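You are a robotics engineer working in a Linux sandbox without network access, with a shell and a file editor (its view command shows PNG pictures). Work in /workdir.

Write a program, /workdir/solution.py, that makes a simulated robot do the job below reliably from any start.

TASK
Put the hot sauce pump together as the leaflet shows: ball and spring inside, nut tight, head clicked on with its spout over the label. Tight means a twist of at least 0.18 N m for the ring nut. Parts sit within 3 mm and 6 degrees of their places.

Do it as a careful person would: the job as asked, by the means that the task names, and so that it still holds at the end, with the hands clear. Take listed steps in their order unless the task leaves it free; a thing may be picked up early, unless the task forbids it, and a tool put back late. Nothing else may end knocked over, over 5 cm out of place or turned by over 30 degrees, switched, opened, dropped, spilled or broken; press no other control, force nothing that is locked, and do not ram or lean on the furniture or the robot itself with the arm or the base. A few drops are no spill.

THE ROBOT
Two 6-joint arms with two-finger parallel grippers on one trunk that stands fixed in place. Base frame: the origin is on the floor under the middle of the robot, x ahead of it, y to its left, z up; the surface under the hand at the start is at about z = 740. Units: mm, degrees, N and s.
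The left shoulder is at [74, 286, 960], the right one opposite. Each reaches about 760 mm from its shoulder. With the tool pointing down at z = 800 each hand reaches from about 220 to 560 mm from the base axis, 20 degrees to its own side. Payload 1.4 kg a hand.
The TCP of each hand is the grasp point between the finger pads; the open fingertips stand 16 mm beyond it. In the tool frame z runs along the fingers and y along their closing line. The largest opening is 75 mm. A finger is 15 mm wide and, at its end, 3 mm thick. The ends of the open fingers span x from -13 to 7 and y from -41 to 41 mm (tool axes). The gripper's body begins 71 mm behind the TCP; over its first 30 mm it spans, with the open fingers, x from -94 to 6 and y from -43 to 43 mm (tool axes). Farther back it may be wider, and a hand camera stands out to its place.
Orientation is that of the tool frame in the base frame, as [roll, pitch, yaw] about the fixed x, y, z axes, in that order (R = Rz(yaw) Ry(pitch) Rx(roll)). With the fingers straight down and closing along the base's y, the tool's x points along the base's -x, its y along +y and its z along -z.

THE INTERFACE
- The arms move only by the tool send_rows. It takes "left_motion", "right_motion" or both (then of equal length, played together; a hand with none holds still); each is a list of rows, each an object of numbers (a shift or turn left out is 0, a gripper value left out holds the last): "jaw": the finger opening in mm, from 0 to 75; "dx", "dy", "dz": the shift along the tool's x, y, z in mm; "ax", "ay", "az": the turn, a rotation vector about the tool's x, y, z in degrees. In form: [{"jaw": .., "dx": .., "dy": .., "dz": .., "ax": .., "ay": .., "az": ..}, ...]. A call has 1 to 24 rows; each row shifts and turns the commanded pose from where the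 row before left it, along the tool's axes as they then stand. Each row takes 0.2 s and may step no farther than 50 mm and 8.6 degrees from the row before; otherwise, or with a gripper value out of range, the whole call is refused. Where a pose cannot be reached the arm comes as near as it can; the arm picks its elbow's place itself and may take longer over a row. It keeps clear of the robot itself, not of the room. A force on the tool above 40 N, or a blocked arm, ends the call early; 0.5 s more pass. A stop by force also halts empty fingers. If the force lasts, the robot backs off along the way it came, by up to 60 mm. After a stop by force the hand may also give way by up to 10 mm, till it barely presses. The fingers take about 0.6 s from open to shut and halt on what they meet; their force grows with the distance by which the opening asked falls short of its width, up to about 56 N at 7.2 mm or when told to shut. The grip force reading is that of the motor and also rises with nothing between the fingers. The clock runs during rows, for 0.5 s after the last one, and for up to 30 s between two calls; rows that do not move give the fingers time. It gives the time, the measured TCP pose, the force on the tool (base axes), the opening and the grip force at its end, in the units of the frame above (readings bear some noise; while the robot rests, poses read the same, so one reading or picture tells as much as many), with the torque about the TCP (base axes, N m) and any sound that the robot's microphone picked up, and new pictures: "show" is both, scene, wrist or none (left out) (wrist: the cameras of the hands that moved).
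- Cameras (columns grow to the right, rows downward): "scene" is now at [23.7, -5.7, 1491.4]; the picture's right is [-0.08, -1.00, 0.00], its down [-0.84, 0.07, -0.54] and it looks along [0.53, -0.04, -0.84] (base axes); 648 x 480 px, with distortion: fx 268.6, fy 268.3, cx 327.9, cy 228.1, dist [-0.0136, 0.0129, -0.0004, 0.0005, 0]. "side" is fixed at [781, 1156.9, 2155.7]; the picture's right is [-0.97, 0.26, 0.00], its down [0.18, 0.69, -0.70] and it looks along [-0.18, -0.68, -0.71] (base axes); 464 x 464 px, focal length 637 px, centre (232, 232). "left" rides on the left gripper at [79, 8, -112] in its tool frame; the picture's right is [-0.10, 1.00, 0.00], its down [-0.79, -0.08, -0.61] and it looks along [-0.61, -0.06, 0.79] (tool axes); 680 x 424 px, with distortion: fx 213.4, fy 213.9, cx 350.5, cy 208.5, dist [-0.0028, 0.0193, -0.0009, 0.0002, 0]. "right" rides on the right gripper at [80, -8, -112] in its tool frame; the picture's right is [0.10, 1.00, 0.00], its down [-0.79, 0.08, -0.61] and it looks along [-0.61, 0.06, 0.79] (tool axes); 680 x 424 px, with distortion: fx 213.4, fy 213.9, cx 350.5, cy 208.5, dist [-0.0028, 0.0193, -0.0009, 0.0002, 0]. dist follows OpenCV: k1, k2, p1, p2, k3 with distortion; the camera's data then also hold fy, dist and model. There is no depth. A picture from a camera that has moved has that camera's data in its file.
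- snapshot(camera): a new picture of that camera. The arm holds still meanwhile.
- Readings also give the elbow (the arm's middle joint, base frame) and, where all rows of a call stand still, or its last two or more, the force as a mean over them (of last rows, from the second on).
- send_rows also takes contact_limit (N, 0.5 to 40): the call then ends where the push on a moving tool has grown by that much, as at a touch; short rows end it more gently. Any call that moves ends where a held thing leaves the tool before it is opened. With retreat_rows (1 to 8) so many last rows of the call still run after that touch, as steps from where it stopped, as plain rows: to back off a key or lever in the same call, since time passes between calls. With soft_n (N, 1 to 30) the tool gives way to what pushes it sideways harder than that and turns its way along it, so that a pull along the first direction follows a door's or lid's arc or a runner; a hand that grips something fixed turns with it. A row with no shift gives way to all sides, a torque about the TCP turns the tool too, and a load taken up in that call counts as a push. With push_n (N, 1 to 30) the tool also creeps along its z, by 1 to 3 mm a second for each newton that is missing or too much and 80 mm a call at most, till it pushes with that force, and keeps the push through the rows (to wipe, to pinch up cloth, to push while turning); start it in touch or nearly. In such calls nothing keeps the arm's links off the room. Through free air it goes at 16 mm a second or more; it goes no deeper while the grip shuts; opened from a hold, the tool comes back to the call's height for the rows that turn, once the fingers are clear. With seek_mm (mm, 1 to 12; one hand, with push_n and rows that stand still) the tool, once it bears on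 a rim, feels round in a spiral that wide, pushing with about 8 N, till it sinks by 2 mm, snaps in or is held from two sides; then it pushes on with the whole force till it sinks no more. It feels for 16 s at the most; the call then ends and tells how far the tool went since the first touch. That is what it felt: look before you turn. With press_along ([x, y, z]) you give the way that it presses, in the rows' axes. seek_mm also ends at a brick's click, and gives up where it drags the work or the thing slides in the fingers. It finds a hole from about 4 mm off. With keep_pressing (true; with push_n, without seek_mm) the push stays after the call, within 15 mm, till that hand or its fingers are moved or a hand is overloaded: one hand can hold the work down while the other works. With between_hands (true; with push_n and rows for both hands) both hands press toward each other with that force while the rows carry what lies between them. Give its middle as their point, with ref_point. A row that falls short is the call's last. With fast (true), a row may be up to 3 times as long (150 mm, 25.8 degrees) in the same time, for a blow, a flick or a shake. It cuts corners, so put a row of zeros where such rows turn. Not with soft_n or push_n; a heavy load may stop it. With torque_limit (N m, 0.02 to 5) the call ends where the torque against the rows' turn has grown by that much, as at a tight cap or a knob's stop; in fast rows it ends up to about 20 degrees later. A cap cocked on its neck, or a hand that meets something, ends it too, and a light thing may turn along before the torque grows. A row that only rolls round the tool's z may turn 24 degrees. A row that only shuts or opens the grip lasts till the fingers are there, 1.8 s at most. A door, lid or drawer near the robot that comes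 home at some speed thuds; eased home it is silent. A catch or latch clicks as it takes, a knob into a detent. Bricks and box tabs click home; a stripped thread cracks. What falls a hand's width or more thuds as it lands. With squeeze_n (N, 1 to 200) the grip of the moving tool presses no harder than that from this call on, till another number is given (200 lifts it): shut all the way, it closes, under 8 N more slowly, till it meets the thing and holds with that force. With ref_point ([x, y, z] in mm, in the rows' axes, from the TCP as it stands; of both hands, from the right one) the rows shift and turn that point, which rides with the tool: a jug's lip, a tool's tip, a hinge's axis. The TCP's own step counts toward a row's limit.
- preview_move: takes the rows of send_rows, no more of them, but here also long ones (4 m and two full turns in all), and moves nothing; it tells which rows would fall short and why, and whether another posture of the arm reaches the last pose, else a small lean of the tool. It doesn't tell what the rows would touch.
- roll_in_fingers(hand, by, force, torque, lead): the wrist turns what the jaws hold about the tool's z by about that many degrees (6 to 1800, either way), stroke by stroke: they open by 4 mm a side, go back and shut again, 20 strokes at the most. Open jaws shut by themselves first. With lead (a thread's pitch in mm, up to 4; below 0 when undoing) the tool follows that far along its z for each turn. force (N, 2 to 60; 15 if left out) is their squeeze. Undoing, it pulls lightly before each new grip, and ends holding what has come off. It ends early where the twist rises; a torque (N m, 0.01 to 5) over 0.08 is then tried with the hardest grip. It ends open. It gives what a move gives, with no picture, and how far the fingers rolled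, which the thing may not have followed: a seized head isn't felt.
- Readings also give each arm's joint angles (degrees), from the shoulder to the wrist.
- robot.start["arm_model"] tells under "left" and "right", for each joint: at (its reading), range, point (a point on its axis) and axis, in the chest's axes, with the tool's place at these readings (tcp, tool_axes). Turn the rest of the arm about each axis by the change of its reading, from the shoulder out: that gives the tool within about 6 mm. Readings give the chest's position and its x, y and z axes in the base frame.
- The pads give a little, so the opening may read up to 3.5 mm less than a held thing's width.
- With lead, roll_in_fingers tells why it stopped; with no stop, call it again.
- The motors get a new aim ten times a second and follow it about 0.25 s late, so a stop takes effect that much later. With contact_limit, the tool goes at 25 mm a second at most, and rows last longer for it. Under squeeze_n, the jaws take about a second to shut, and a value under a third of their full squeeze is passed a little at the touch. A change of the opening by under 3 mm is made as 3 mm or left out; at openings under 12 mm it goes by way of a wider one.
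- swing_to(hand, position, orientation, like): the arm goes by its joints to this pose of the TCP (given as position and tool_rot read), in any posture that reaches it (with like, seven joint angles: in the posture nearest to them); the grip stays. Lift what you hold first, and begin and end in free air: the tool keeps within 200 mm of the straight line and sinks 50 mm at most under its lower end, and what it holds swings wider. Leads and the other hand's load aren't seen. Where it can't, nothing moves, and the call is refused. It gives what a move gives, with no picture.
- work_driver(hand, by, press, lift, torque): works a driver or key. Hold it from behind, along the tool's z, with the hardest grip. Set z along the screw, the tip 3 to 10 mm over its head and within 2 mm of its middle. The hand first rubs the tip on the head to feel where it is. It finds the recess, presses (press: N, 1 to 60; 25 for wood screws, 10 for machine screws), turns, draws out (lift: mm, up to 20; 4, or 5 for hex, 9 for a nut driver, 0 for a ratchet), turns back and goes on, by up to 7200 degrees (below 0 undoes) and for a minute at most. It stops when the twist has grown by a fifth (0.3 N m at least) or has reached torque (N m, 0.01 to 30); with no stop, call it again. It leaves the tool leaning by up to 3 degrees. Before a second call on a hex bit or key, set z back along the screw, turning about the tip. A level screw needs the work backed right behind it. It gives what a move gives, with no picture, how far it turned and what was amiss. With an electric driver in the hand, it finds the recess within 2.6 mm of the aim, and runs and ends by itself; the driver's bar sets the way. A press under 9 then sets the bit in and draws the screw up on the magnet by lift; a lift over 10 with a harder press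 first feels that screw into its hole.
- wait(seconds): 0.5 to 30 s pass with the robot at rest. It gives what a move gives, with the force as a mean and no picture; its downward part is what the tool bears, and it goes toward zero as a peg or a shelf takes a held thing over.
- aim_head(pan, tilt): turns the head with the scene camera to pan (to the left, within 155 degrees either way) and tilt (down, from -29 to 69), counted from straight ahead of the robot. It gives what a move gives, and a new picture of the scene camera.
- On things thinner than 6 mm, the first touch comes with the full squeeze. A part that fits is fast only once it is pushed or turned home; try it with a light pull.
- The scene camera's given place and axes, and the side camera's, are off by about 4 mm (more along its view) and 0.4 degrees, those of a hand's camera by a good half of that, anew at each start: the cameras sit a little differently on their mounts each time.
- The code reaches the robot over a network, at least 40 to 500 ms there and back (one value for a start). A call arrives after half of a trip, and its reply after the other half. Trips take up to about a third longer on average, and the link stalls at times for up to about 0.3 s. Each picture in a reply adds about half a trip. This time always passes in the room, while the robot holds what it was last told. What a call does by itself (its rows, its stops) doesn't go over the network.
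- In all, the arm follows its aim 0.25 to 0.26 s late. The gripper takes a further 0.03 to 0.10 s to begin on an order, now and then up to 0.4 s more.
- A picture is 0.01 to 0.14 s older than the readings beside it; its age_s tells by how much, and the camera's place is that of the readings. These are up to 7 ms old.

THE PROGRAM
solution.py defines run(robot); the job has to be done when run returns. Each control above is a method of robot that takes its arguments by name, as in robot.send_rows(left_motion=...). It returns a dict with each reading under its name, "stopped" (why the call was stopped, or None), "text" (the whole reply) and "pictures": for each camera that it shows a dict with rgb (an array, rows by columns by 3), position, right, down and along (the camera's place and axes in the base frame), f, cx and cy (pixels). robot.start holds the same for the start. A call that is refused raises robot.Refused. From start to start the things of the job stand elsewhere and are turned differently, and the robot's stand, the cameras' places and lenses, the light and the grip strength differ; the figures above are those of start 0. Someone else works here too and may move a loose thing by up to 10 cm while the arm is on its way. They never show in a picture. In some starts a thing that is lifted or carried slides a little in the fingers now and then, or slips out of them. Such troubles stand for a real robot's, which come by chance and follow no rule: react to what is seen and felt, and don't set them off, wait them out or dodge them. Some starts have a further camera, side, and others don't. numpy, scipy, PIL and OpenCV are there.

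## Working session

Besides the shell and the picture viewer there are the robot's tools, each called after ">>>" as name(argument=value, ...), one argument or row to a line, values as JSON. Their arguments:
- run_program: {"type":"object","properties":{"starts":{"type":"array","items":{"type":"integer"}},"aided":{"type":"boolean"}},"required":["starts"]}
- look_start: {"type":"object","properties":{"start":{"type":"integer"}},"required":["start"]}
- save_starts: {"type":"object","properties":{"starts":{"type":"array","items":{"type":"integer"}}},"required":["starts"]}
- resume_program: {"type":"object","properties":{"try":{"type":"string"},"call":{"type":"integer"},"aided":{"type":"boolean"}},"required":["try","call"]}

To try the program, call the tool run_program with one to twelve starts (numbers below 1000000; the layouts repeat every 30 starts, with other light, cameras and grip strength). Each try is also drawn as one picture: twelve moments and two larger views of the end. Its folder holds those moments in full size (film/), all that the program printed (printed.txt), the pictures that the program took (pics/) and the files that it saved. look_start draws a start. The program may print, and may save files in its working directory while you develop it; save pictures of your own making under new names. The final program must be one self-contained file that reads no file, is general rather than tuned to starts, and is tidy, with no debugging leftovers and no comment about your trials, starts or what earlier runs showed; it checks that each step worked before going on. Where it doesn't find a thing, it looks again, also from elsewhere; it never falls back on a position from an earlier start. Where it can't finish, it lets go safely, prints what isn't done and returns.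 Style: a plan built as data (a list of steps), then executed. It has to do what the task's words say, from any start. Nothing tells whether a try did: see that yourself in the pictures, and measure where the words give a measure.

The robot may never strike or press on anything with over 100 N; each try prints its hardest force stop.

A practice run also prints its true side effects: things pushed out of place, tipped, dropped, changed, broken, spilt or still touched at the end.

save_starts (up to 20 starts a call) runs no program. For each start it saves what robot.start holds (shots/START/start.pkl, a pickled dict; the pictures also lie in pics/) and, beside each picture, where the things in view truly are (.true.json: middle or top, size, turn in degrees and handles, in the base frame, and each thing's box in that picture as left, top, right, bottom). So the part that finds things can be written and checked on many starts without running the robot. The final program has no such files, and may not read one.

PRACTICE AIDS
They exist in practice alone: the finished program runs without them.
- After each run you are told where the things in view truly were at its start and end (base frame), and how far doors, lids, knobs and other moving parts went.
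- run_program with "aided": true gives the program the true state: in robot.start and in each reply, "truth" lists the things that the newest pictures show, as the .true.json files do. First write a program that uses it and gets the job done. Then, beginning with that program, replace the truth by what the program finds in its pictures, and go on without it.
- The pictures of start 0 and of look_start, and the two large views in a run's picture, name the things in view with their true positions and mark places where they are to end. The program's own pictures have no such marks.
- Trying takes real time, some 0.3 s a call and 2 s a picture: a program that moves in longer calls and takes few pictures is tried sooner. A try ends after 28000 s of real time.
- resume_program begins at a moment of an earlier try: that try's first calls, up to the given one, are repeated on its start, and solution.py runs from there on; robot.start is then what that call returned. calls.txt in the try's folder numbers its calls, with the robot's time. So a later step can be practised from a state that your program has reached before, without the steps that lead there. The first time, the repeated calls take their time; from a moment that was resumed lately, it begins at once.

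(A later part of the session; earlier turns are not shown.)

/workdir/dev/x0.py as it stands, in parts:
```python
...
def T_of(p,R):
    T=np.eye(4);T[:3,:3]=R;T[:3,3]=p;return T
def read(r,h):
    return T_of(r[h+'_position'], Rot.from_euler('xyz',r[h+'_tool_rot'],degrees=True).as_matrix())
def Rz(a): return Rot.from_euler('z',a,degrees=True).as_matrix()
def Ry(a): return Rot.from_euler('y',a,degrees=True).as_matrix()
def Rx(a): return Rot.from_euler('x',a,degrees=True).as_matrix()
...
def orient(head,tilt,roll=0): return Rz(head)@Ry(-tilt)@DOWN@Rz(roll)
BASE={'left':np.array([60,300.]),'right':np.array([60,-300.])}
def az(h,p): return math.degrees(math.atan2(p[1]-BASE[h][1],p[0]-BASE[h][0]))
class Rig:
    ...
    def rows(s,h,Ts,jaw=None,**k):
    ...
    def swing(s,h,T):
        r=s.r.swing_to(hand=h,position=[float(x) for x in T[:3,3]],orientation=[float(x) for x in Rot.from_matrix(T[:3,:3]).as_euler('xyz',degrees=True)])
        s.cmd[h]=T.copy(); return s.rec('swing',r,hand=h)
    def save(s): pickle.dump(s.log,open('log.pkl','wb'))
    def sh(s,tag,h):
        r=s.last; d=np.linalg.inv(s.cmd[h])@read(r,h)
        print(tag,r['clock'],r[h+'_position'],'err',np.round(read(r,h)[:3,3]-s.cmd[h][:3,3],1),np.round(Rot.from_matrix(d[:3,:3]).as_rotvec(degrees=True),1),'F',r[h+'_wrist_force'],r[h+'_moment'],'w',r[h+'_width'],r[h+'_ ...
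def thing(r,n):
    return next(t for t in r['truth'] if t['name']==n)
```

View /workdir/v/a.png

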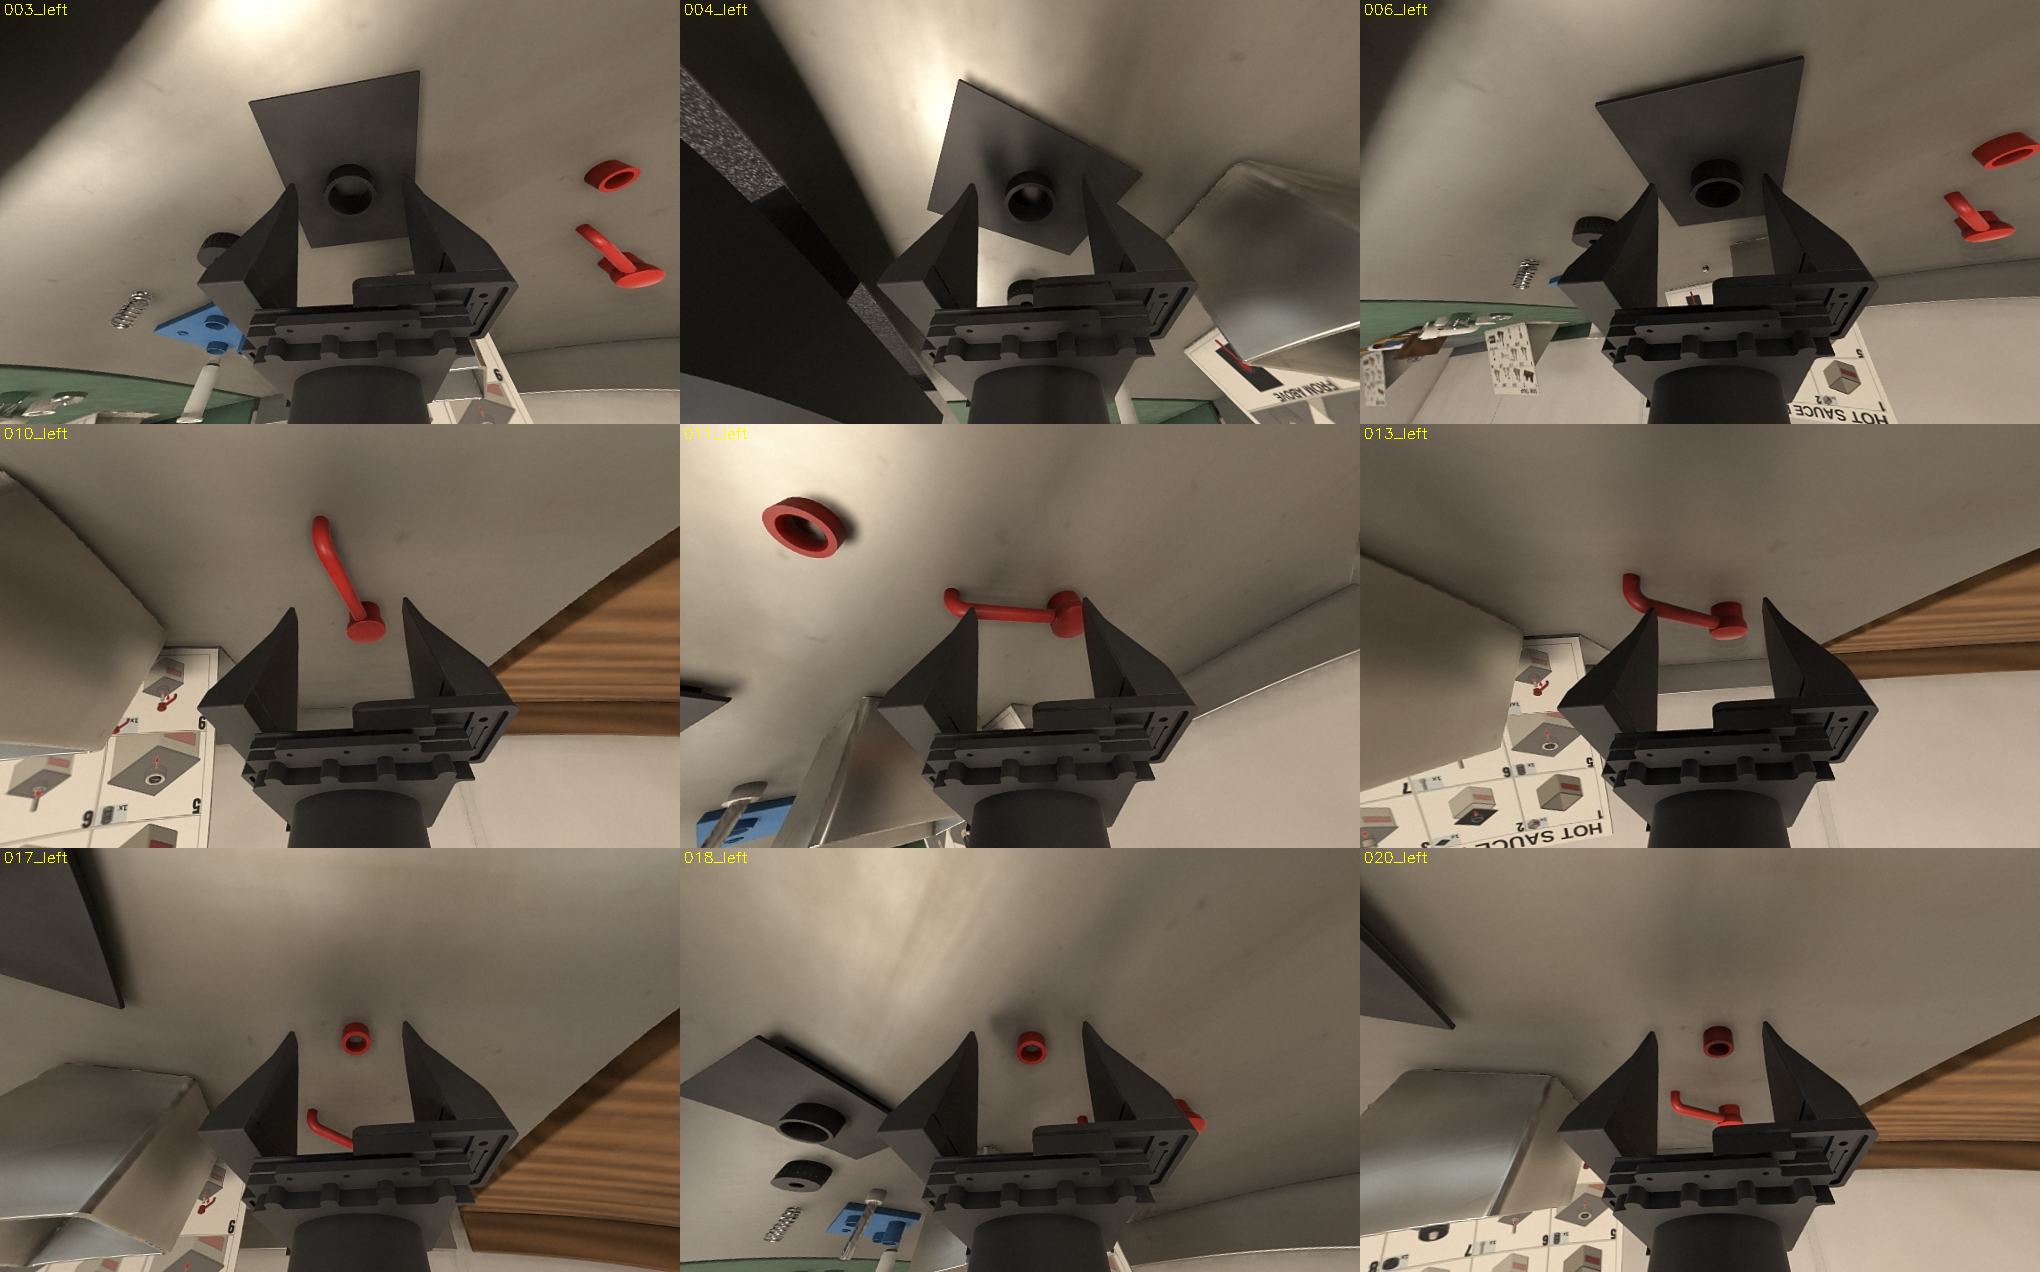

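View /workdir/v/b.png

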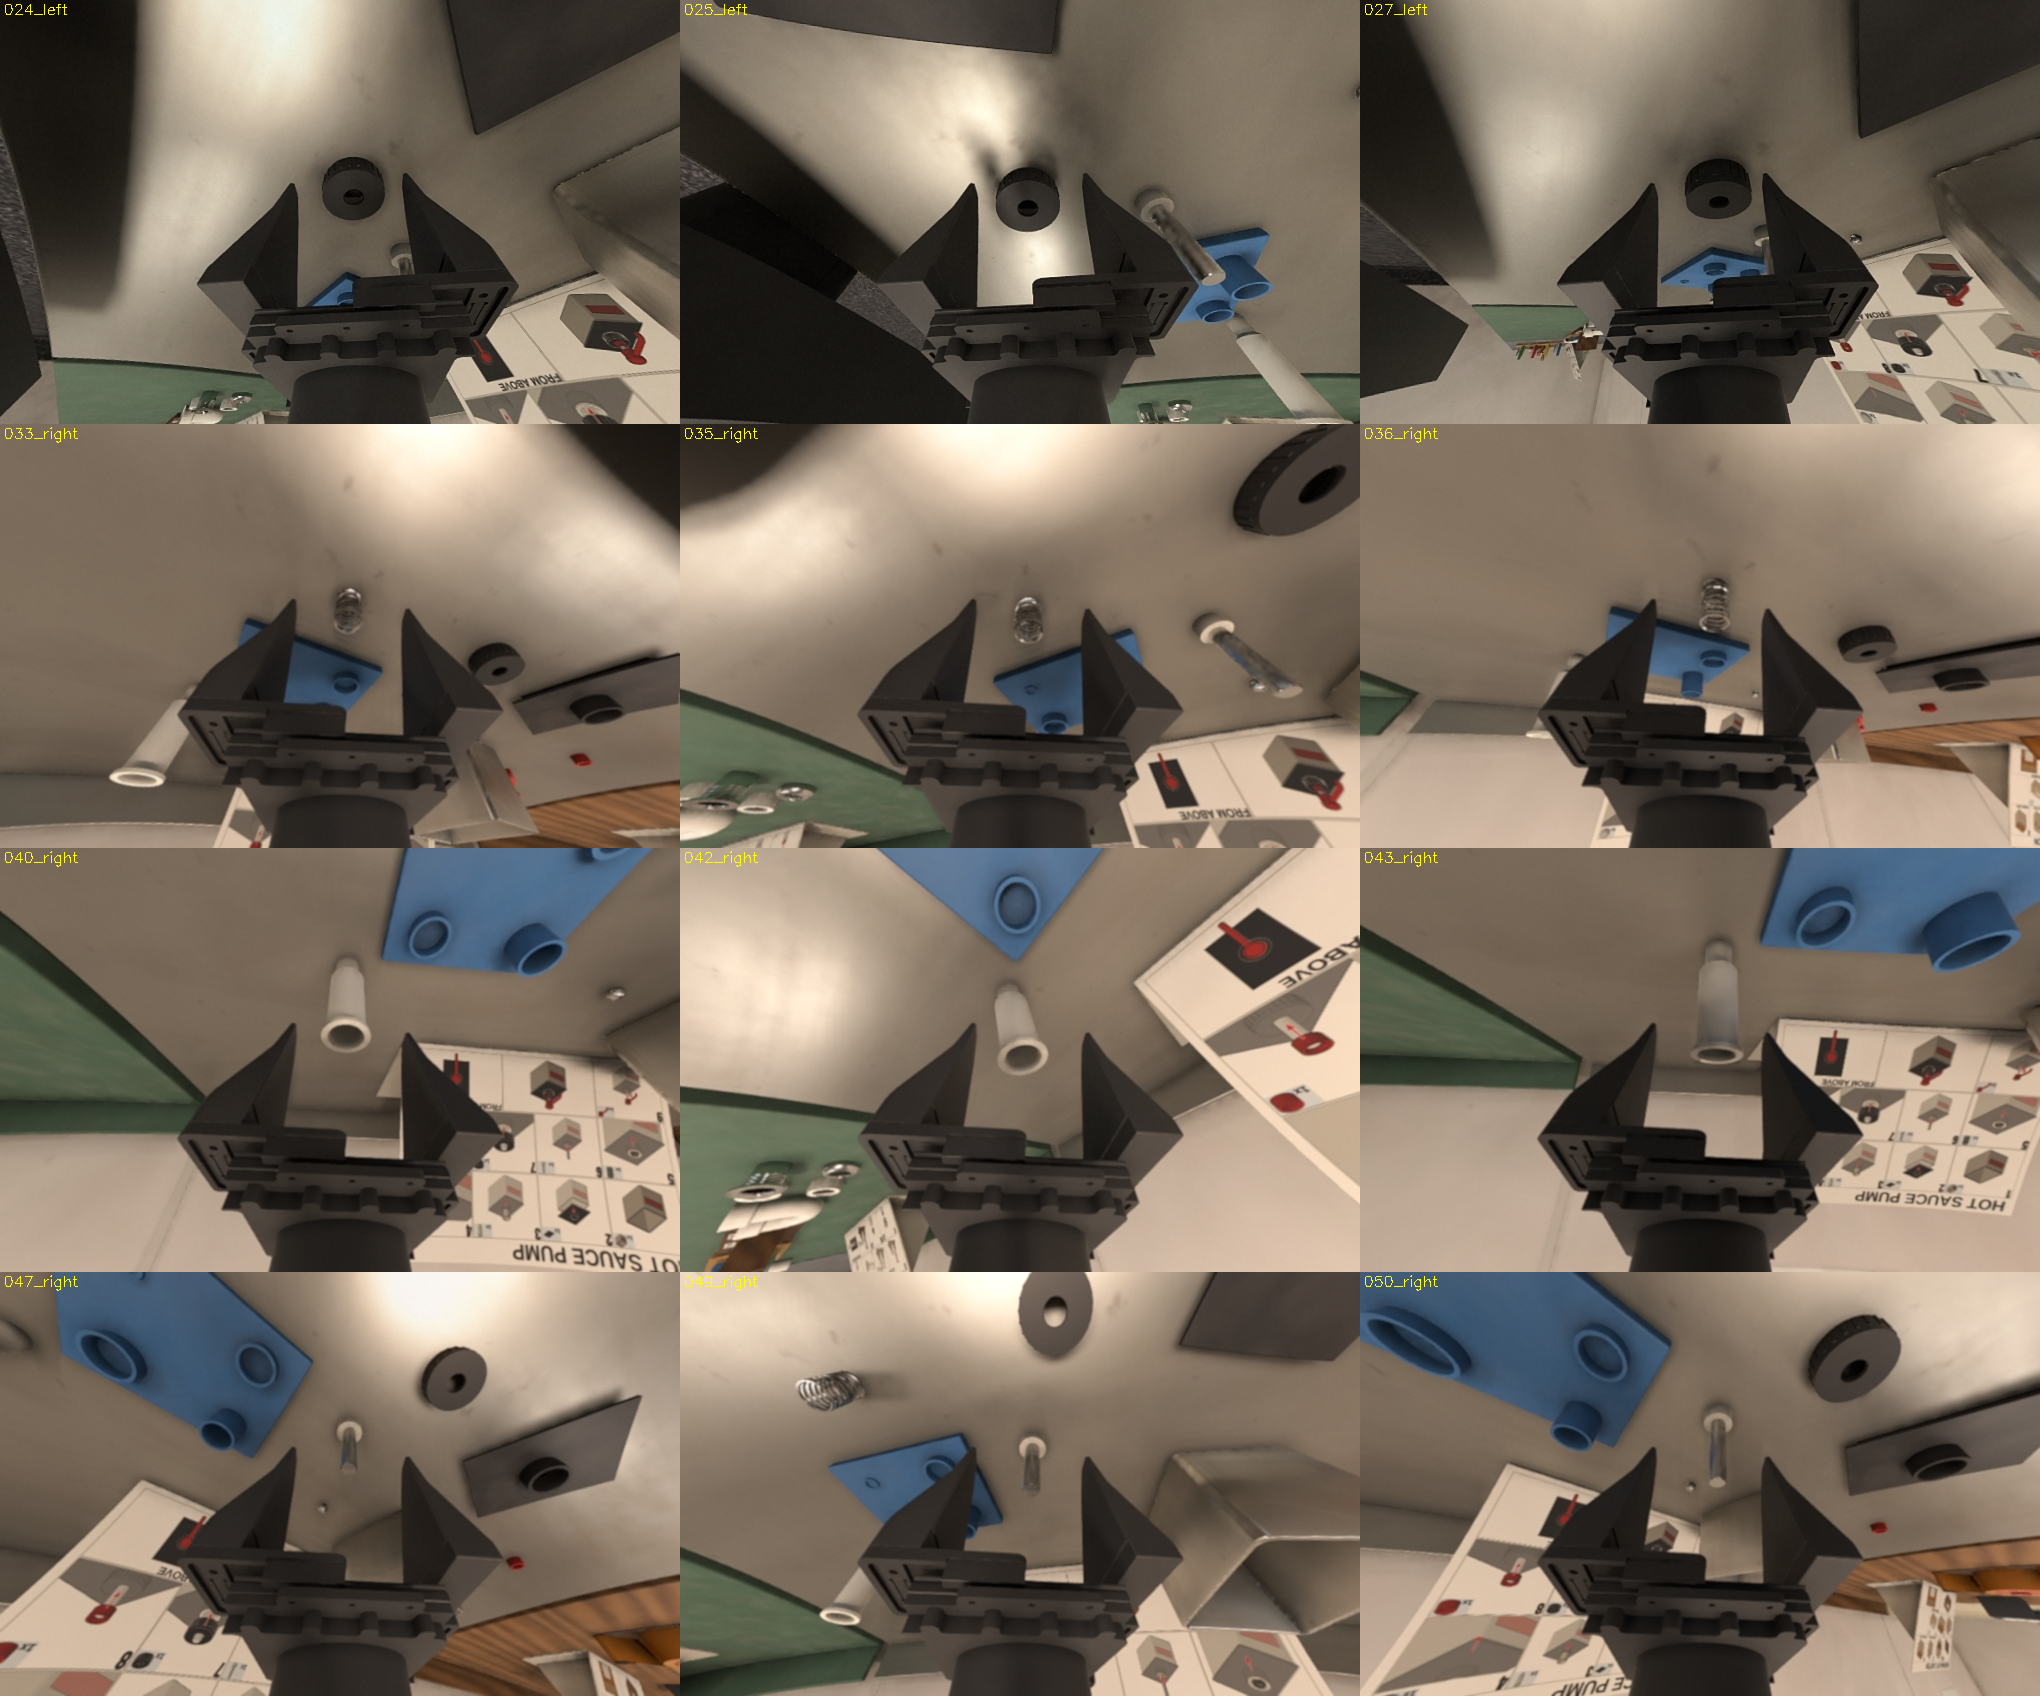

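```bash
cd /workdir; cat > dev/kinfit.py <<'E'
import pickle,numpy as np,glob
from scipy.spatial.transform import Rotation as Rot
from scipy.optimize import least_squares
L=pickle.load(open('runs/005_start1/log.pkl','rb'))+[pickle.load(open(f'shots/{s}/start.pkl','rb')) for s in range(30)]
def R(ax,a): return Rot.from_euler(ax,a,degrees=True).as_matrix()
def fk(q,h,P):
    s=1 if h=='right' else -1
    r2,l2,a3,b3,a4,b4,a5,off,b6,z0,lat=P
    p=np.array([60,-300*s,z0]); M=R('z',s*q[0]); p=p+M@[r2,0,0]
    M=M@R('y',q[1]); p=p+M@[0,0,l2]
    M=M@R('y',q[3]); p=p+M@[-b3,0,a3]
    M=M@R('y',q[4]); p=p+M@[0,0,a4]
    M=M@R('x',SG[h][0]*(q[5]-90)); p=p+M@[b4,0,a5]
    M=M@R('z',SG[h][1]*q[6]); p=p+M@[off,lat,0]
    return p,M
import itertools
for h in('left','right'):
  for sg in itertools.product((1,-1),(1,-1)):
    SG={h:sg}
    def res(P):
        o=[]
        for r in L:
            if h+'_position' not in r: continue
            p,M=fk(r[h+'_joint angles'],h,P)
            o+=list(p-r[h+'_position'])+list(3*Rot.from_matrix(M.T@Rot.from_euler('xyz',r[h+'_tool_rot'],degrees=True).as_matrix()).as_rotvec(degrees=True))
        return np.r_[o,0.01*(P-P0)]
    P0=np.array([20,264,245,60,70.6,0,170,44.5,0,960,0])
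    s=least_squares(res,P0); print(h,sg,np.round(s.x,2),np.sqrt(np.mean(s.fun**2)).round(3),np.abs(s.fun).max().round(2))
for s in (0,1,2,3):
    d=pickle.load(open(f'shots/{s}/start.pkl','rb'))
    for h in ('left','right'):
        Rr=Rot.from_euler('xyz',d[h+'_tool_rot'],degrees=True).as_matrix(); p=d['pictures'][h]
        print(h,np.round(Rr.T@(p['position']-d[h+'_position']),2),np.round(Rr.T@p['right'],3),np.round(Rr.T@p['along'],3),p['f'],p['fy'],p['cx'],p['cy'],p['dist'])
print(d['arm_model']['left'])
E
python3 dev/kinfit.py
```

```text
left (1, 1) [ 2.1770e+01  2.8078e+02  2.4619e+02  5.0290e+01  3.3800e+02  7.5170e+01
 -1.2671e+02 -4.0020e+01 -0.0000e+00  9.2456e+02  1.4000e-01] 71.987 312.41
left (1, -1) [ 2.0640e+01  2.6418e+02  2.4476e+02  5.9960e+01  3.7681e+02  5.4000e-01
 -1.3693e+02  4.3880e+01 -0.0000e+00  9.5939e+02 -5.0000e-02] 0.955 3.82
left (-1, 1) [ 2.1670e+01  2.8076e+02  2.4624e+02  5.0350e+01  6.4640e+01  7.5140e+01
  1.4667e+02 -4.0040e+01 -0.0000e+00  9.2457e+02  1.7000e-01] 71.982 312.41
left (-1, -1) [ 2.0520e+01  2.6419e+02  2.4483e+02  5.9960e+01  8.1090e+01  4.7000e-01
  1.5884e+02  4.3910e+01  0.0000e+00  9.5946e+02 -3.0000e-02] 0.185 0.58
right (1, 1) [ 2.0620e+01  2.6388e+02  2.4482e+02  5.9960e+01  7.4700e+01  3.1000e-01
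  1.6518e+02  4.3970e+01 -0.0000e+00  9.5972e+02 -3.0000e-02] 0.198 0.58
right (1, -1) [ 2.2320e+01  2.6818e+02  2.4227e+02  6.4850e+01 -1.8044e+02  7.4190e+01
  3.9786e+02 -3.7290e+01  0.0000e+00  9.2783e+02 -6.4000e-01] 61.735 313.71
right (-1, 1) [ 2.0640e+01  2.6396e+02  2.4497e+02  6.0020e+01  3.7434e+02  2.1000e-01
 -1.3454e+02  4.4300e+01  0.0000e+00  9.5974e+02 -4.0000e-02] 1.055 4.06
right (-1, -1) [ 2.2330e+01  2.6828e+02  2.4237e+02  6.4950e+01  5.8601e+02  7.4620e+01
 -3.6891e+02 -3.7610e+01 -0.0000e+00  9.2753e+02 -6.4000e-01] 61.744 313.7
left [  78.52    7.44 -112.56] [-0.097  0.995  0.002] [-0.608 -0.061  0.792] 213.4 213.9 350.5 208.5 [-0.0028  0.0193 -0.0009  0.0002  0.    ]
right [  79.52   -7.61 -112.85] [0.098 0.995 0.   ] [-0.608  0.059  0.792] 213.4 213.9 350.5 208.5 [-0.0028  0.0193 -0.0009  0.0002  0.    ]
left [  78.94    7.57 -112.53] [-0.098  0.995 -0.   ] [-0.609 -0.06   0.791] 213.4 213.9 350.5 208.5 [-0.0028  0.0193 -0.0009  0.0002  0.    ]
right [  79.49   -7.75 -112.77] [ 0.097  0.995 -0.001] [-0.609  0.06   0.791] 213.4 213.9 350.5 208.5 [-0.0028  0.0193 -0.0009  0.0002  0.    ]
left [  80.03    8.4  -112.72] [-0.098  0.995 -0.   ] [-0.609 -0.06   0.791] 213.4 213.9 350.5 208.5 [-0.0028  0.0193 -0.0009  0.0002  0.    ]
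right [  79.91   -7.94 -113.16] [ 0.097  0.995 -0.001] [-0.609  0.06   0.791] 213.4 213.9 350.5 208.5 [-0.0028  0.0193 -0.0009  0.0002  0.    ]
left [  80.31    7.42 -112.13] [-0.097  0.995  0.001] [-0.611 -0.06   0.789] 213.4 213.9 350.5 208.5 [-0.0028  0.0193 -0.0009  0.0002  0.    ]
right [  79.8    -7.99 -112.32] [0.099 0.995 0.001] [-0.611  0.059  0.79 ] 213.4 213.9 350.5 208.5 [-0.0028  0.0193 -0.0009  0.0002  0.    ]
{'at': [44.88, 18.22, 0.0, 79.78, 81.83, 89.3, 44.07], 'range': [[-148.0, 173.0], [-88.0, 118.0], [0.0, 0.0], [2.0, 175.0], [-88.0, 88.0], [2.0, 178.0], [-118.0, 118.0]], 'point': [[60.0, 300.0, -40.9], [74.2, 285.9, 0.0], [74.2, 285.9, 0.0], [132.6, 227.6, 250.8], [310.5, 50.5, 276.1], [338.6, 22.5, 202.2], [310.4, 50.0, 166.8]], 'axis': [[0.0, 0.0, -1.0], [0.7056, 0.7086, 0.0], [0.0, 0.0, 0.0], [0.7056, 0.7086, 0.0], [0.7056, 0.7086, 0.0], [0.7086, -0.7056, 0.0029], [0.0065, 0.0107, 0.9999]], 'slides': [False, False, False, False, False, False, False], 'tcp': [265.6, 49.2, 36.1], 'tool_axes': [[-0.9999, 0.0141, 0.0064], [0.014, 0.9998, -0.0108], [-0.0065, -0.0107, -0.9999]]}
```

```bash
cd /workdir; cat > dev/crops.py <<'E'
import sys,cv2,numpy as np
# crops.py out cols size spec...   spec=file:cx:cy:half[:gamma]  (upright, zoomed)
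out,cols,size=sys.argv[1],int(sys.argv[2]),int(sys.argv[3]); ims=[]
for s in sys.argv[4:]:
    a=s.split(':'); i=cv2.imread(a[0]); cx,cy,h=map(int,a[1:4]); g=float(a[4]) if len(a)>4 else 1
    i=np.pad(i,((h,h),(h,h),(0,0)))[cy:cy+2*h,cx:cx+2*h]
    i=(255*(i/255.)**g).astype(np.uint8)
    if 'scene' not in a[0] and 'film' not in a[0]: i=i[::-1,::-1]
    i=cv2.resize(i,(size,size),interpolation=cv2.INTER_CUBIC); cv2.putText(i,a[0].split('/')[-1][:-4],(3,14),0,.5,(0,255,255),1); ims.append(i)
while len(ims)%cols: ims.append(np.zeros_like(ims[0]))
cv2.imwrite(out,np.vstack([np.hstack(ims[i:i+cols]) for i in range(0,len(ims),cols)]))
E
P=runs/005_start1/pics; python3 dev/crops.py v/a.png 4 400 $P/006_left.png:355:185:45:0.5 $P/018_left.png:130:270:60:0.5 $P/011_left.png:340:185:85 $P/003_left.png:620:255:55 $P/025_left.png:350:200:45:0.5 $P/025_left.png:500:235:65 $P/025_left.png:590:360:70 $P/003_left.png:130:310:30 $P/043_right.png:357:155:70 $P/011_left.png:122:103:55 $P/050_right.png:357:175:50 $P/049_right.png:570:270:110
```

```text
(no output)
```

View /workdir/v/a.png

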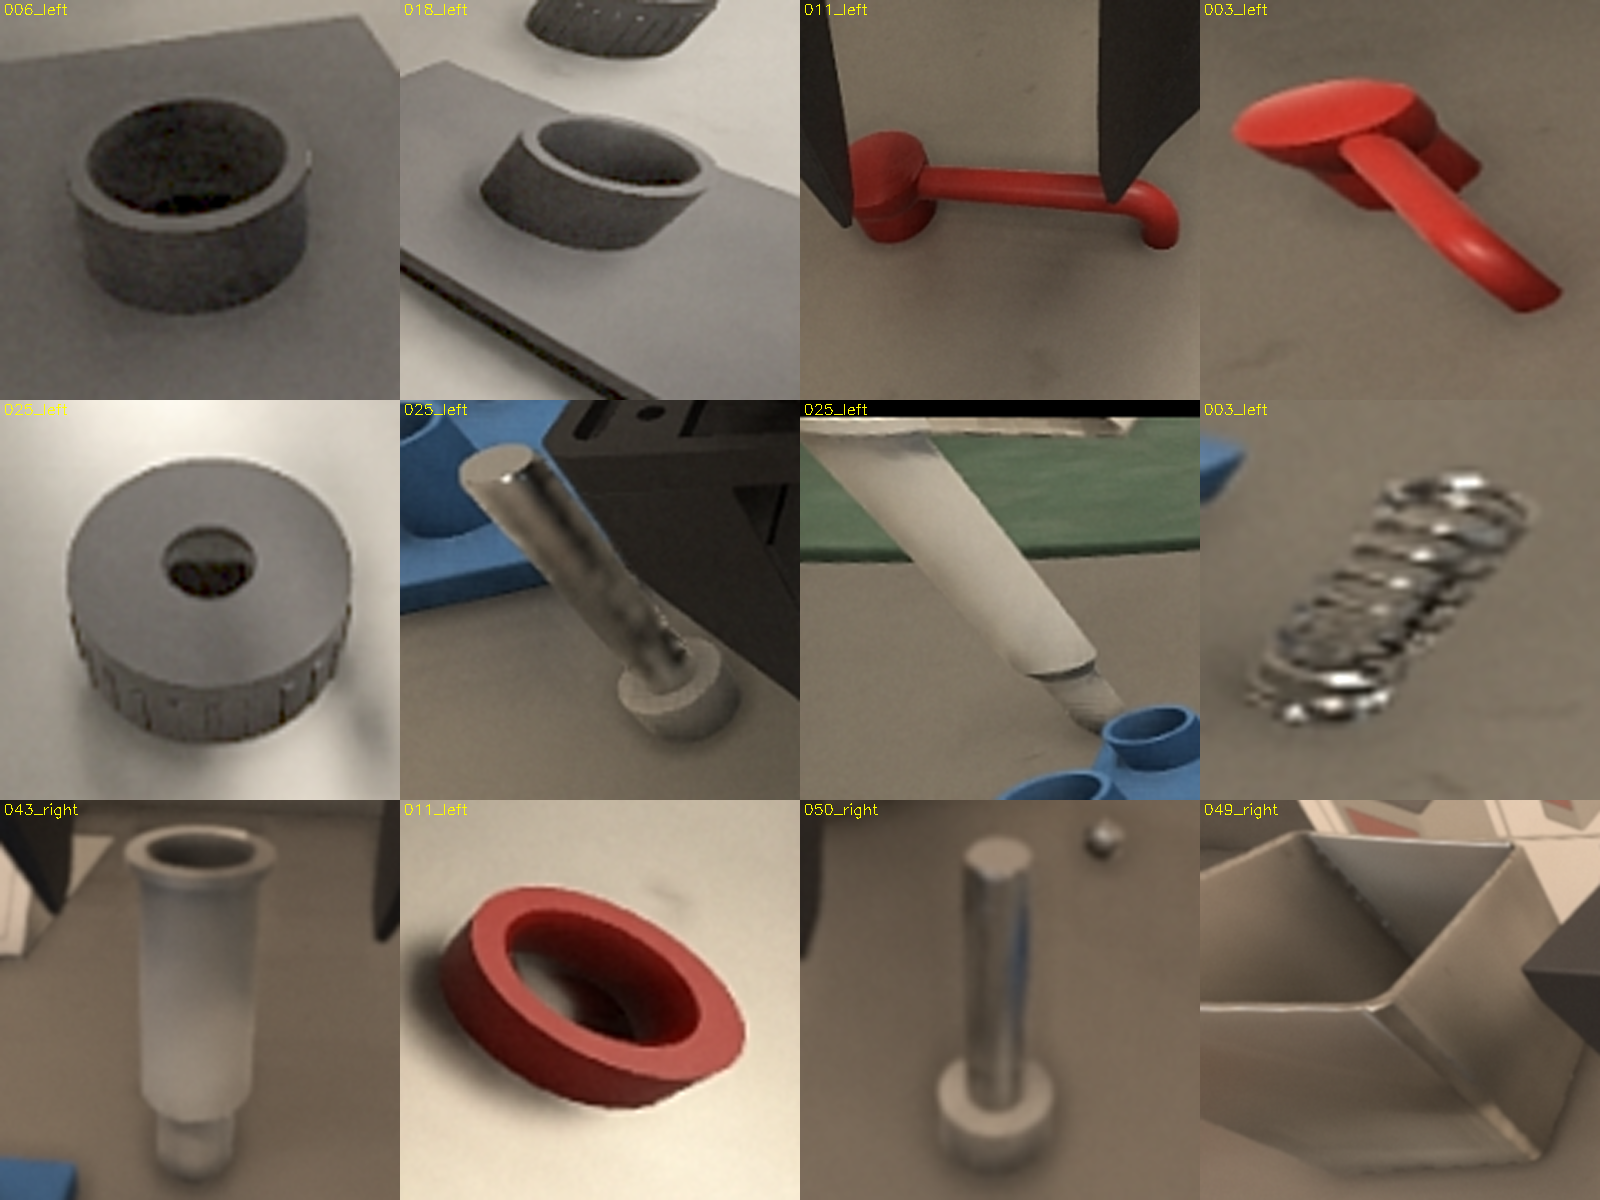

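```bash
cd /workdir; cat >> dev/x0.py <<'E'
SIDE={'left':-1,'right':1}
def fk(h,q):
    s=SIDE[h]; M=Rz(s*q[0]); p=np.array([60,-300.*s,959.6])+M@[20.5,0,0]
    M=M@Ry(q[1]); p=p+M@[0,0,264]
    M=M@Ry(q[2]); p=p+M@[-60,0,244.9]
    M=M@Ry(q[3]); p=p+M@[0,0,74]
    M=M@Rx(s*(q[4]-90)); p=p+M@[0,0,166]
    M=M@Rz(s*q[5]); return T_of(p+M@[44,0,0],M)
def ik(h,T):
    s=SIDE[h]; W=T[:3,3]-T[:3,:3]@[44,0,166]-[60,-300*s,959.6]
    a=math.degrees(math.atan2(W[1],W[0])); M=Rz(-a)@T[:3,:3]; z=M[:,2]
    b=-math.degrees(math.asin(z[1])); ph=math.degrees(math.atan2(z[0],z[2]))%360
    N=(Ry(ph)@Rx(b)).T@M; c=math.degrees(math.atan2(N[1,0],N[0,0]))
    r=math.hypot(W[0],W[1])-20.5-74*math.sin(math.radians(ph)); zz=W[2]-74*math.cos(math.radians(ph))
    l3=math.hypot(60,244.9); d=math.hypot(r,zz); cs=(d*d-264**2-l3**2)/(2*264*l3)
    if abs(cs)>1: return None
    e=math.acos(cs); q2=math.degrees(math.atan2(r,zz)-math.atan2(l3*math.sin(e),264+l3*math.cos(e))); q3=math.degrees(e+math.atan2(60,244.9))
    return np.array([s*a,q2,q3,ph-q2-q3,90+s*b,s*c])
def joints(r,h): return np.delete(np.array(r[h+'_joint angles']),2)
def goj(g,h,q,step=4,hold=0,**k):
    q0=ik(h,g.cmd[h]); n=max(1,math.ceil(np.abs(q-q0).max()/step*1.2))
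    while True:
        Ts=[g.cmd[h]]+[fk(h,q0+(q-q0)*i/n) for i in range(1,n+1)]
        if all(np.linalg.norm(a[:3,3]-b[:3,3])<45 and Rot.from_matrix(a[:3,:3].T@b[:3,:3]).magnitude()<.14 for a,b in zip(Ts,Ts[1:])): break
        n+=1
    return g.rows(h,Ts[1:]+[Ts[-1]]*hold,**k)
E
cat dev/x0.py > solution.py; cat >> solution.py <<'E'
def run(robot):
    g=Rig(robot); st=robot.start; h='right'; np.set_printoptions(precision=2,suppress=True,linewidth=150)
    try:
        T=T_of([400,-300,900],orient(0,10)); g.swing(h,T); g.sh('swing',h); print(g.last['text'][:80])
        q0=ik(h,T); print(q0)
        seq=list(np.arange(0,2.01,.1))+list(np.arange(1.9,-2.01,-.1))+list(np.arange(-1.9,1.51,.1))
        for a in seq:
            r=g.rows(h,[fk(h,q0+a*np.array([1,1,1,1.5,1.5,2]))]*2); g.log[-1]['tag']='ramp'
        rng=np.random.default_rng(0)
        for mode in range(4):
            for k in range(5):
                q=q0+rng.uniform(-6,6,6); goj(g,h,q); e0=joints(g.last,h)-q
                A=np.array([1,1.5,1.8,2,2,4.])
                if mode==0: sq=[(-1)**i*(1-i/24) for i in range(23)]+[0]
                if mode==1: sq=[(-1)**(i//2)*(1-(i//2)/11) for i in range(22)]+[0,0]
                if mode==2: sq=[(-1)**(i//3)*(1-(i//3)/7.5) for i in range(22)]+[0,0]
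                if mode==3: sq=[(-1)**i*1.4*(1-i/24) for i in range(23)]+[0]
                try: r=g.rows(h,[fk(h,q+a*A*np.array([1,1,-1,1,1,1])*.7) for a in sq])
                except Exception as e: print(e); g.swing(h,fk(h,q)); continue
                print(mode,e0,joints(r,h)-q,read(r,h)[:3,3]-g.cmd[h][:3,3],r[h+'_wrist_force'])
    finally: g.save()
E
```

```text
(no output)
```

>>> run_program(
  starts=[1],
)

```text
start 1: the program ran to its end; ended at 228 s after 137 calls; force stops 0; side effects: none; picture: runs/006_start1/film.png
truly, at the start (base frame, mm): steel sauce jar middle [563.0, 145.0, 796.0], turned 80.0 degrees; pump lid middle [330.0, 175.0, 755.0], turned 68.0 degrees; pump barrel middle [550.0, -292.0, 792.0], turned -46.0 degrees; valve ball middle [554.0, 13.0, 747.0], turned 7.0 degrees; pump spring middle [341.0, -180.0, 760.0], turned 57.0 degrees; pump plunger middle [435.0, -34.0, 780.0], turned -130.0 degrees; portion collar middle [446.0, 368.0, 747.0], turned 43.0 degrees; ring nut middle [336.0, 7.0, 750.0], turned 133.0 degrees; spout head middle [575.0, 380.0, 754.0], turned -68.0 degrees; drying board middle [470.0, -180.0, 762.0], turned -90.0 degrees
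truly, at the end (base frame, mm): steel sauce jar middle [563.0, 145.0, 796.0], turned 80.0 degrees; pump lid middle [330.0, 175.0, 755.0], turned 68.0 degrees; pump barrel middle [550.0, -292.0, 792.0], turned -46.0 degrees; valve ball middle [554.0, 13.0, 747.0], turned 7.0 degrees; pump spring middle [341.0, -180.0, 760.0], turned 57.0 degrees; pump plunger middle [435.0, -34.0, 780.0], turned -130.0 degrees; portion collar middle [446.0, 368.0, 747.0], turned 43.0 degrees; ring nut middle [336.0, 7.0, 750.0], turned 133.0 degrees; spout head middle [575.0, 380.0, 754.0], turned -68.0 degrees; drying board middle [470.0, -180.0, 762.0], turned -90.0 degrees
] [-0.01, 0.02, 0.06] w 75.1 0.3 [0.4, 17.2, 0.0, 101.3, 53.2, 90.0, -2.3] None
clock: 1.1
left_position: [315.8, 239.6, 993.8]
left_tool_rot: [179.6, 0.2, 179.
[  0.    17.25 102.1   50.65  90.     0.  ]
0 [-0.34  1.01  0.41  1.15 -0.56 -0.95] [-0.14  1.01 -0.09  0.35 -0.06  0.05] [-1.6  -1.12 -6.31] [1.5, 0.7, -0.6]
0 [ 0.12 -0.9  -0.52 -0.77 -0.09  1.37] [ 0.02 -0.6  -0.32  0.03  0.01  0.07] [2.   0.47 4.23] [-2.1, -0.3, 0.4]
0 [-0.19  1.25 -1.56  1.54 -0.36 -0.7 ] [ 0.01  0.95 -0.56  0.34  0.14  0.1 ] [ 0.07 -0.42 -2.98] [3.3, 0.0, 0.6]
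0 [ 0.1  -0.92  0.76  0.66  0.85 -0.77] [ 0.1  -0.32  0.06  0.36  0.25  0.03] [-1.63  0.29  1.45] [-1.3, 1.1, -0.7]
0 [-0.08  0.15 -0.37 -0.72 -0.03 -0.01] [ 0.02  0.15 -0.17 -0.12  0.07  0.09] [ 0.74 -0.2  -0.12] [-0.1, 0.3, -0.1]
1 [-0.26  0.08  0.18  0.89  0.7   0.78] [ 0.04  0.18 -0.52  0.29 -0.   -0.12] [0.99 0.41 1.26] [0.0, 0.6, -0.6]
1 [ 0.67 -0.62 -1.01  1.46 -0.46 -0.16] [ 0.07  0.28 -0.21  0.16 -0.06 -0.06] [-0.09  0.55 -0.36] [-1.5, -0.2, 0.7]
1 [-0.43  0.5  -0.1  -0.93  0.87 -1.08] [ 0.07  0.5  -0.2   0.17  0.07  0.02] [-0.51  0.1  -1.72] [0.6, -0.5, -0.2]
1 [ 0.09 -0.64 -1.05  1.48 -1.02  0.9 ] [ 0.09  0.46 -0.15  0.08  0.08  0.2 ] [-0.39  0.23 -1.54] [0.7, -0.4, -0.5]
1 [-0.33  1.05  0.1  -0.61  1.03  0.18] [ 0.07  0.55 -0.1  -0.01  0.03 -0.12] [-0.18  0.14 -2.57] [1.1, -0.2, 0.7]
2 [-0.05  0.07  0.81  0.78 -0.28 -1.06] [ 0.15  0.17 -0.29 -0.02  0.02 -0.06] [1.01 0.69 0.18] [-0.2, 0.3, 0.5]
2 [ 0.41 -0.75 -0.38  0.88 -0.65 -0.83] [ 0.01  0.35 -0.18 -0.12 -0.05 -0.13] [ 0.89  0.07 -0.9 ] [0.6, -0.1, -1.0]
2 [ 0.02  0.2  -0.8  -0.95  0.06 -0.34] [ 0.02  0.3   0.1  -0.15  0.06 -0.24] [-0.72  0.13 -1.8 ] [-2.1, -0.7, -1.0]
2 [ 0.11  1.03 -1.29 -0.42  0.55  1.27] [ 0.11  0.53  0.01  0.08 -0.05  0.07] [-1.65  1.21 -2.46] [-0.9, 0.2, -0.7]
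2 [ 0.12 -0.76  0.57 -0.84  1.12  0.65] [ 0.12  0.24 -0.33  0.16  0.12  0.05] [0.67 0.2  0.26] [0.4, 0.8, 0.7]
3 [ 0.07 -0.66  0.42  0.69 -1.07 -0.59] [ 0.17  0.14 -0.28  0.09  0.13  0.21] [0.65 0.94 0.59] [0.3, -0.3, -0.2]
3 [ 0.31 -0.02 -0.48  0.68  0.94  1.21] [ 0.21  0.08 -0.08  0.08  0.04  0.11] [-0.49  1.18  0.04] [0.0, 0.2, 0.2]
3 [-0.02  0.67  1.01  0.48  0.39 -1.07] [ 0.18  0.67 -0.19  0.28  0.19  0.13] [-1.27  1.09 -2.62] [-0.8, 0.0, 0.3]
3 [ 0.31  1.27 -0.87  1.11 -0.43  1.61] [ 0.21  1.07 -0.47  0.21  0.07  0.21] [ 0.04  1.04 -4.23] [0.4, 0.5, -0.8]
3 [-0.2   1.6  -1.05 -0.24 -0.7  -0.4 ] [ 0.    1.   -0.35  0.16  0.    0.1 ] [-0.59 -0.17 -3.87] [-0.8, -0.8, -0.4]
```

```bash
cd /workdir; cat > dev/plot.py <<'E'
import cv2,numpy as np
def plot(series,title='',W=500,H=380,lines=True):
    im=np.full((H,W,3),255,np.uint8); X=np.concatenate([s[0] for s in series]);Y=np.concatenate([s[1] for s in series])
    x0,x1,y0,y1=X.min(),X.max()+1e-9,Y.min(),Y.max()+1e-9
    f=lambda x,y:(int(50+(x-x0)/(x1-x0)*(W-60)),int(H-25-(y-y0)/(y1-y0)*(H-50)))
    for t in np.linspace(0,1,5):
        x,y=x0+t*(x1-x0),y0+t*(y1-y0); cv2.line(im,f(x,y0),f(x,y1),(225,)*3); cv2.line(im,f(x0,y),f(x1,y),(225,)*3)
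        cv2.putText(im,'%.3g'%x,(f(x,y0)[0]-20,H-8),0,.4,(0,0,0)); cv2.putText(im,'%.3g'%y,(2,f(x0,y)[1]+4),0,.4,(0,0,0))
    for (x,y),c in zip(series,[(200,0,0),(0,0,220),(0,150,0),(0,140,220),(160,0,160),(0,0,0),(160,160,0)]*5):
        P=[f(a,b) for a,b in zip(x,y)]
        for i,p in enumerate(P):
            cv2.circle(im,p,2,c,-1)
            if i and lines: cv2.line(im,P[i-1],p,c)
    cv2.putText(im,title,(55,15),0,.5,(0,0,0)); return im
def grid(ims,cols,out):
    ims=list(ims)
    while len(ims)%cols: ims.append(np.zeros_like(ims[0]))
    cv2.imwrite(out,np.vstack([np.hstack(ims[i:i+cols]) for i in range(0,len(ims),cols)]))
E
cd dev; python3 -c "
from x0 import *; from plot import *
L=[r for r in pickle.load(open('../runs/006_start1/log.pkl','rb')) if r['tag']=='ramp']
c=np.array([ik('right',r['cmd']['right']) for r in L]); m=np.array([joints(r,'right') for r in L])
grid([plot([(c[:,j],m[:,j]),(c[:,j],c[:,j])],'j%d'%(j+1),420,320) for j in range(6)],3,'../v/a.png')
# stiffness
L=pickle.load(open('../runs/006_start1/log.pkl','rb'))[1:]
E=[];Tq=[]
for r in L:
    q=joints(r,'right'); T=fk('right',q); J=[]
    for j in range(6):
        d=q.copy(); d[j]+=.01; U=fk('right',d); J.append(np.r_[(U[:3,3]-T[:3,3])/1000,Rot.from_matrix(U[:3,:3]@T[:3,:3].T).as_rotvec()]/np.radians(.01))
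    Tq.append(np.array(J)@np.r_[r['right_wrist_force'],r['right_moment']]); E.append(np.radians(q-ik('right',r['cmd']['right'])))
E=np.array(E);Tq=np.array(Tq)
for j in range(6): print(j,np.polyfit(E[:,j],Tq[:,j],1).round(2),np.corrcoef(E[:,j],Tq[:,j])[0,1].round(2))
"
```

```text
0 [21.95  0.  ] 0.51
1 [16.89 -0.02] 0.62
2 [35.18  0.09] 0.69
3 [ 8.12 -0.05] 0.27
4 [-4.33 -0.01] -0.37
5 [ 4.02 -0.  ] 0.79
```

View /workdir/v/a.png

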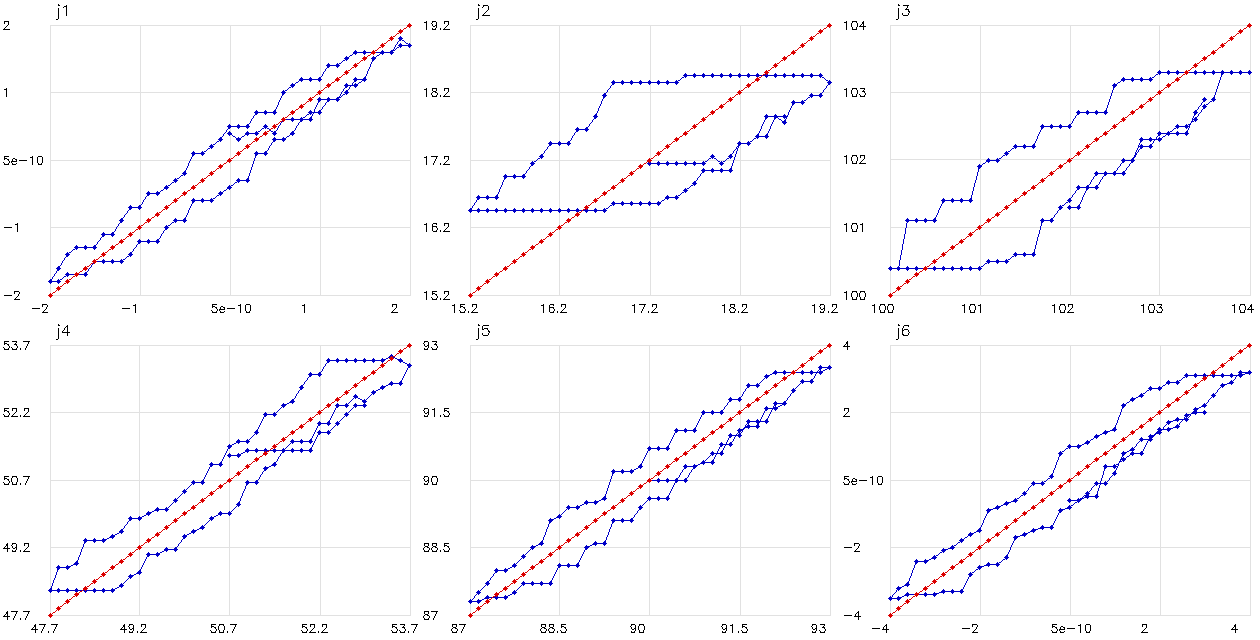

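```bash
cd /workdir; cat dev/x0.py > solution.py; cat >> solution.py <<'E'
LO=np.array([-148,-88,2,-88,2,-118.]);HI=np.array([173,118,175,88,178,118.])
def run(robot):
    g=Rig(robot); st=robot.start; np.set_printoptions(precision=2,suppress=True,linewidth=150)
    rng=np.random.default_rng(1); lid=np.array(thing(st,'pump lid')['centre'])
    park=lambda h: np.array([-35,-10,95,70,90,0.])
    try:
        for h in BASE: goj(g,h,park(h))
        for h in BASE:
            n=0
            while n<26:
                p=lid+[rng.uniform(-130,110),rng.uniform(-170,170),0]; p[2]=rng.uniform(890,930)
                R=orient(az(h,p),rng.uniform(-10,35),0)@Rx(rng.uniform(-20,20))@Rz(rng.uniform(-95,95))
                T=T_of(p,R); q=ik(h,T)
                if q is None or (q<LO+5).any() or (q>HI-5).any() or q[2]<25 or p[0]<250: continue
                c=p+R@[80,0,-112]; d=R.T@(lid-c); y=d@[-.79,0,-.61]/(d@[-.61,0,.79]); x=d[1]/(d@[-.61,0,.79])
                if d@[-.61,0,.79]<50 or not(-.55<y<0.0) or abs(x)>.8 or c[2]<940 or c[0]<220: continue
                goj(g,h,q,hold=3,show='wrist'); g.log[-1]['tag']='lid'; n+=1
            goj(g,h,ik(h,T_of([380,-250*SIDE[h],900],orient(0,0))))
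            for w in (75,60,45,30,15,5,0,20):
                g.rows(h,[g.cmd[h]]*6,jaw=w,show='wrist'); g.log[-1]['tag']='jaw'; g.sh('jaw',h)
            g.rows(h,[g.cmd[h]]*4,jaw=75)
            goj(g,h,park(h))
        goj(g,'right',ik('right',T_of([400,-90,900],orient(40,25))))
        for roll in (-100,-50,0,50,100):
            goj(g,'right',ik('right',T_of([400,-90,920],orient(40,0,roll))))
            if roll==-100: goj(g,'left',ik('left',T_of([400,80,930],orient(-60,15))))
            g.rows('left',[g.cmd['left']]*2,show='wrist'); g.log[-1]['tag']='other'
    finally: g.save()
E
```

```text
(no output)
```

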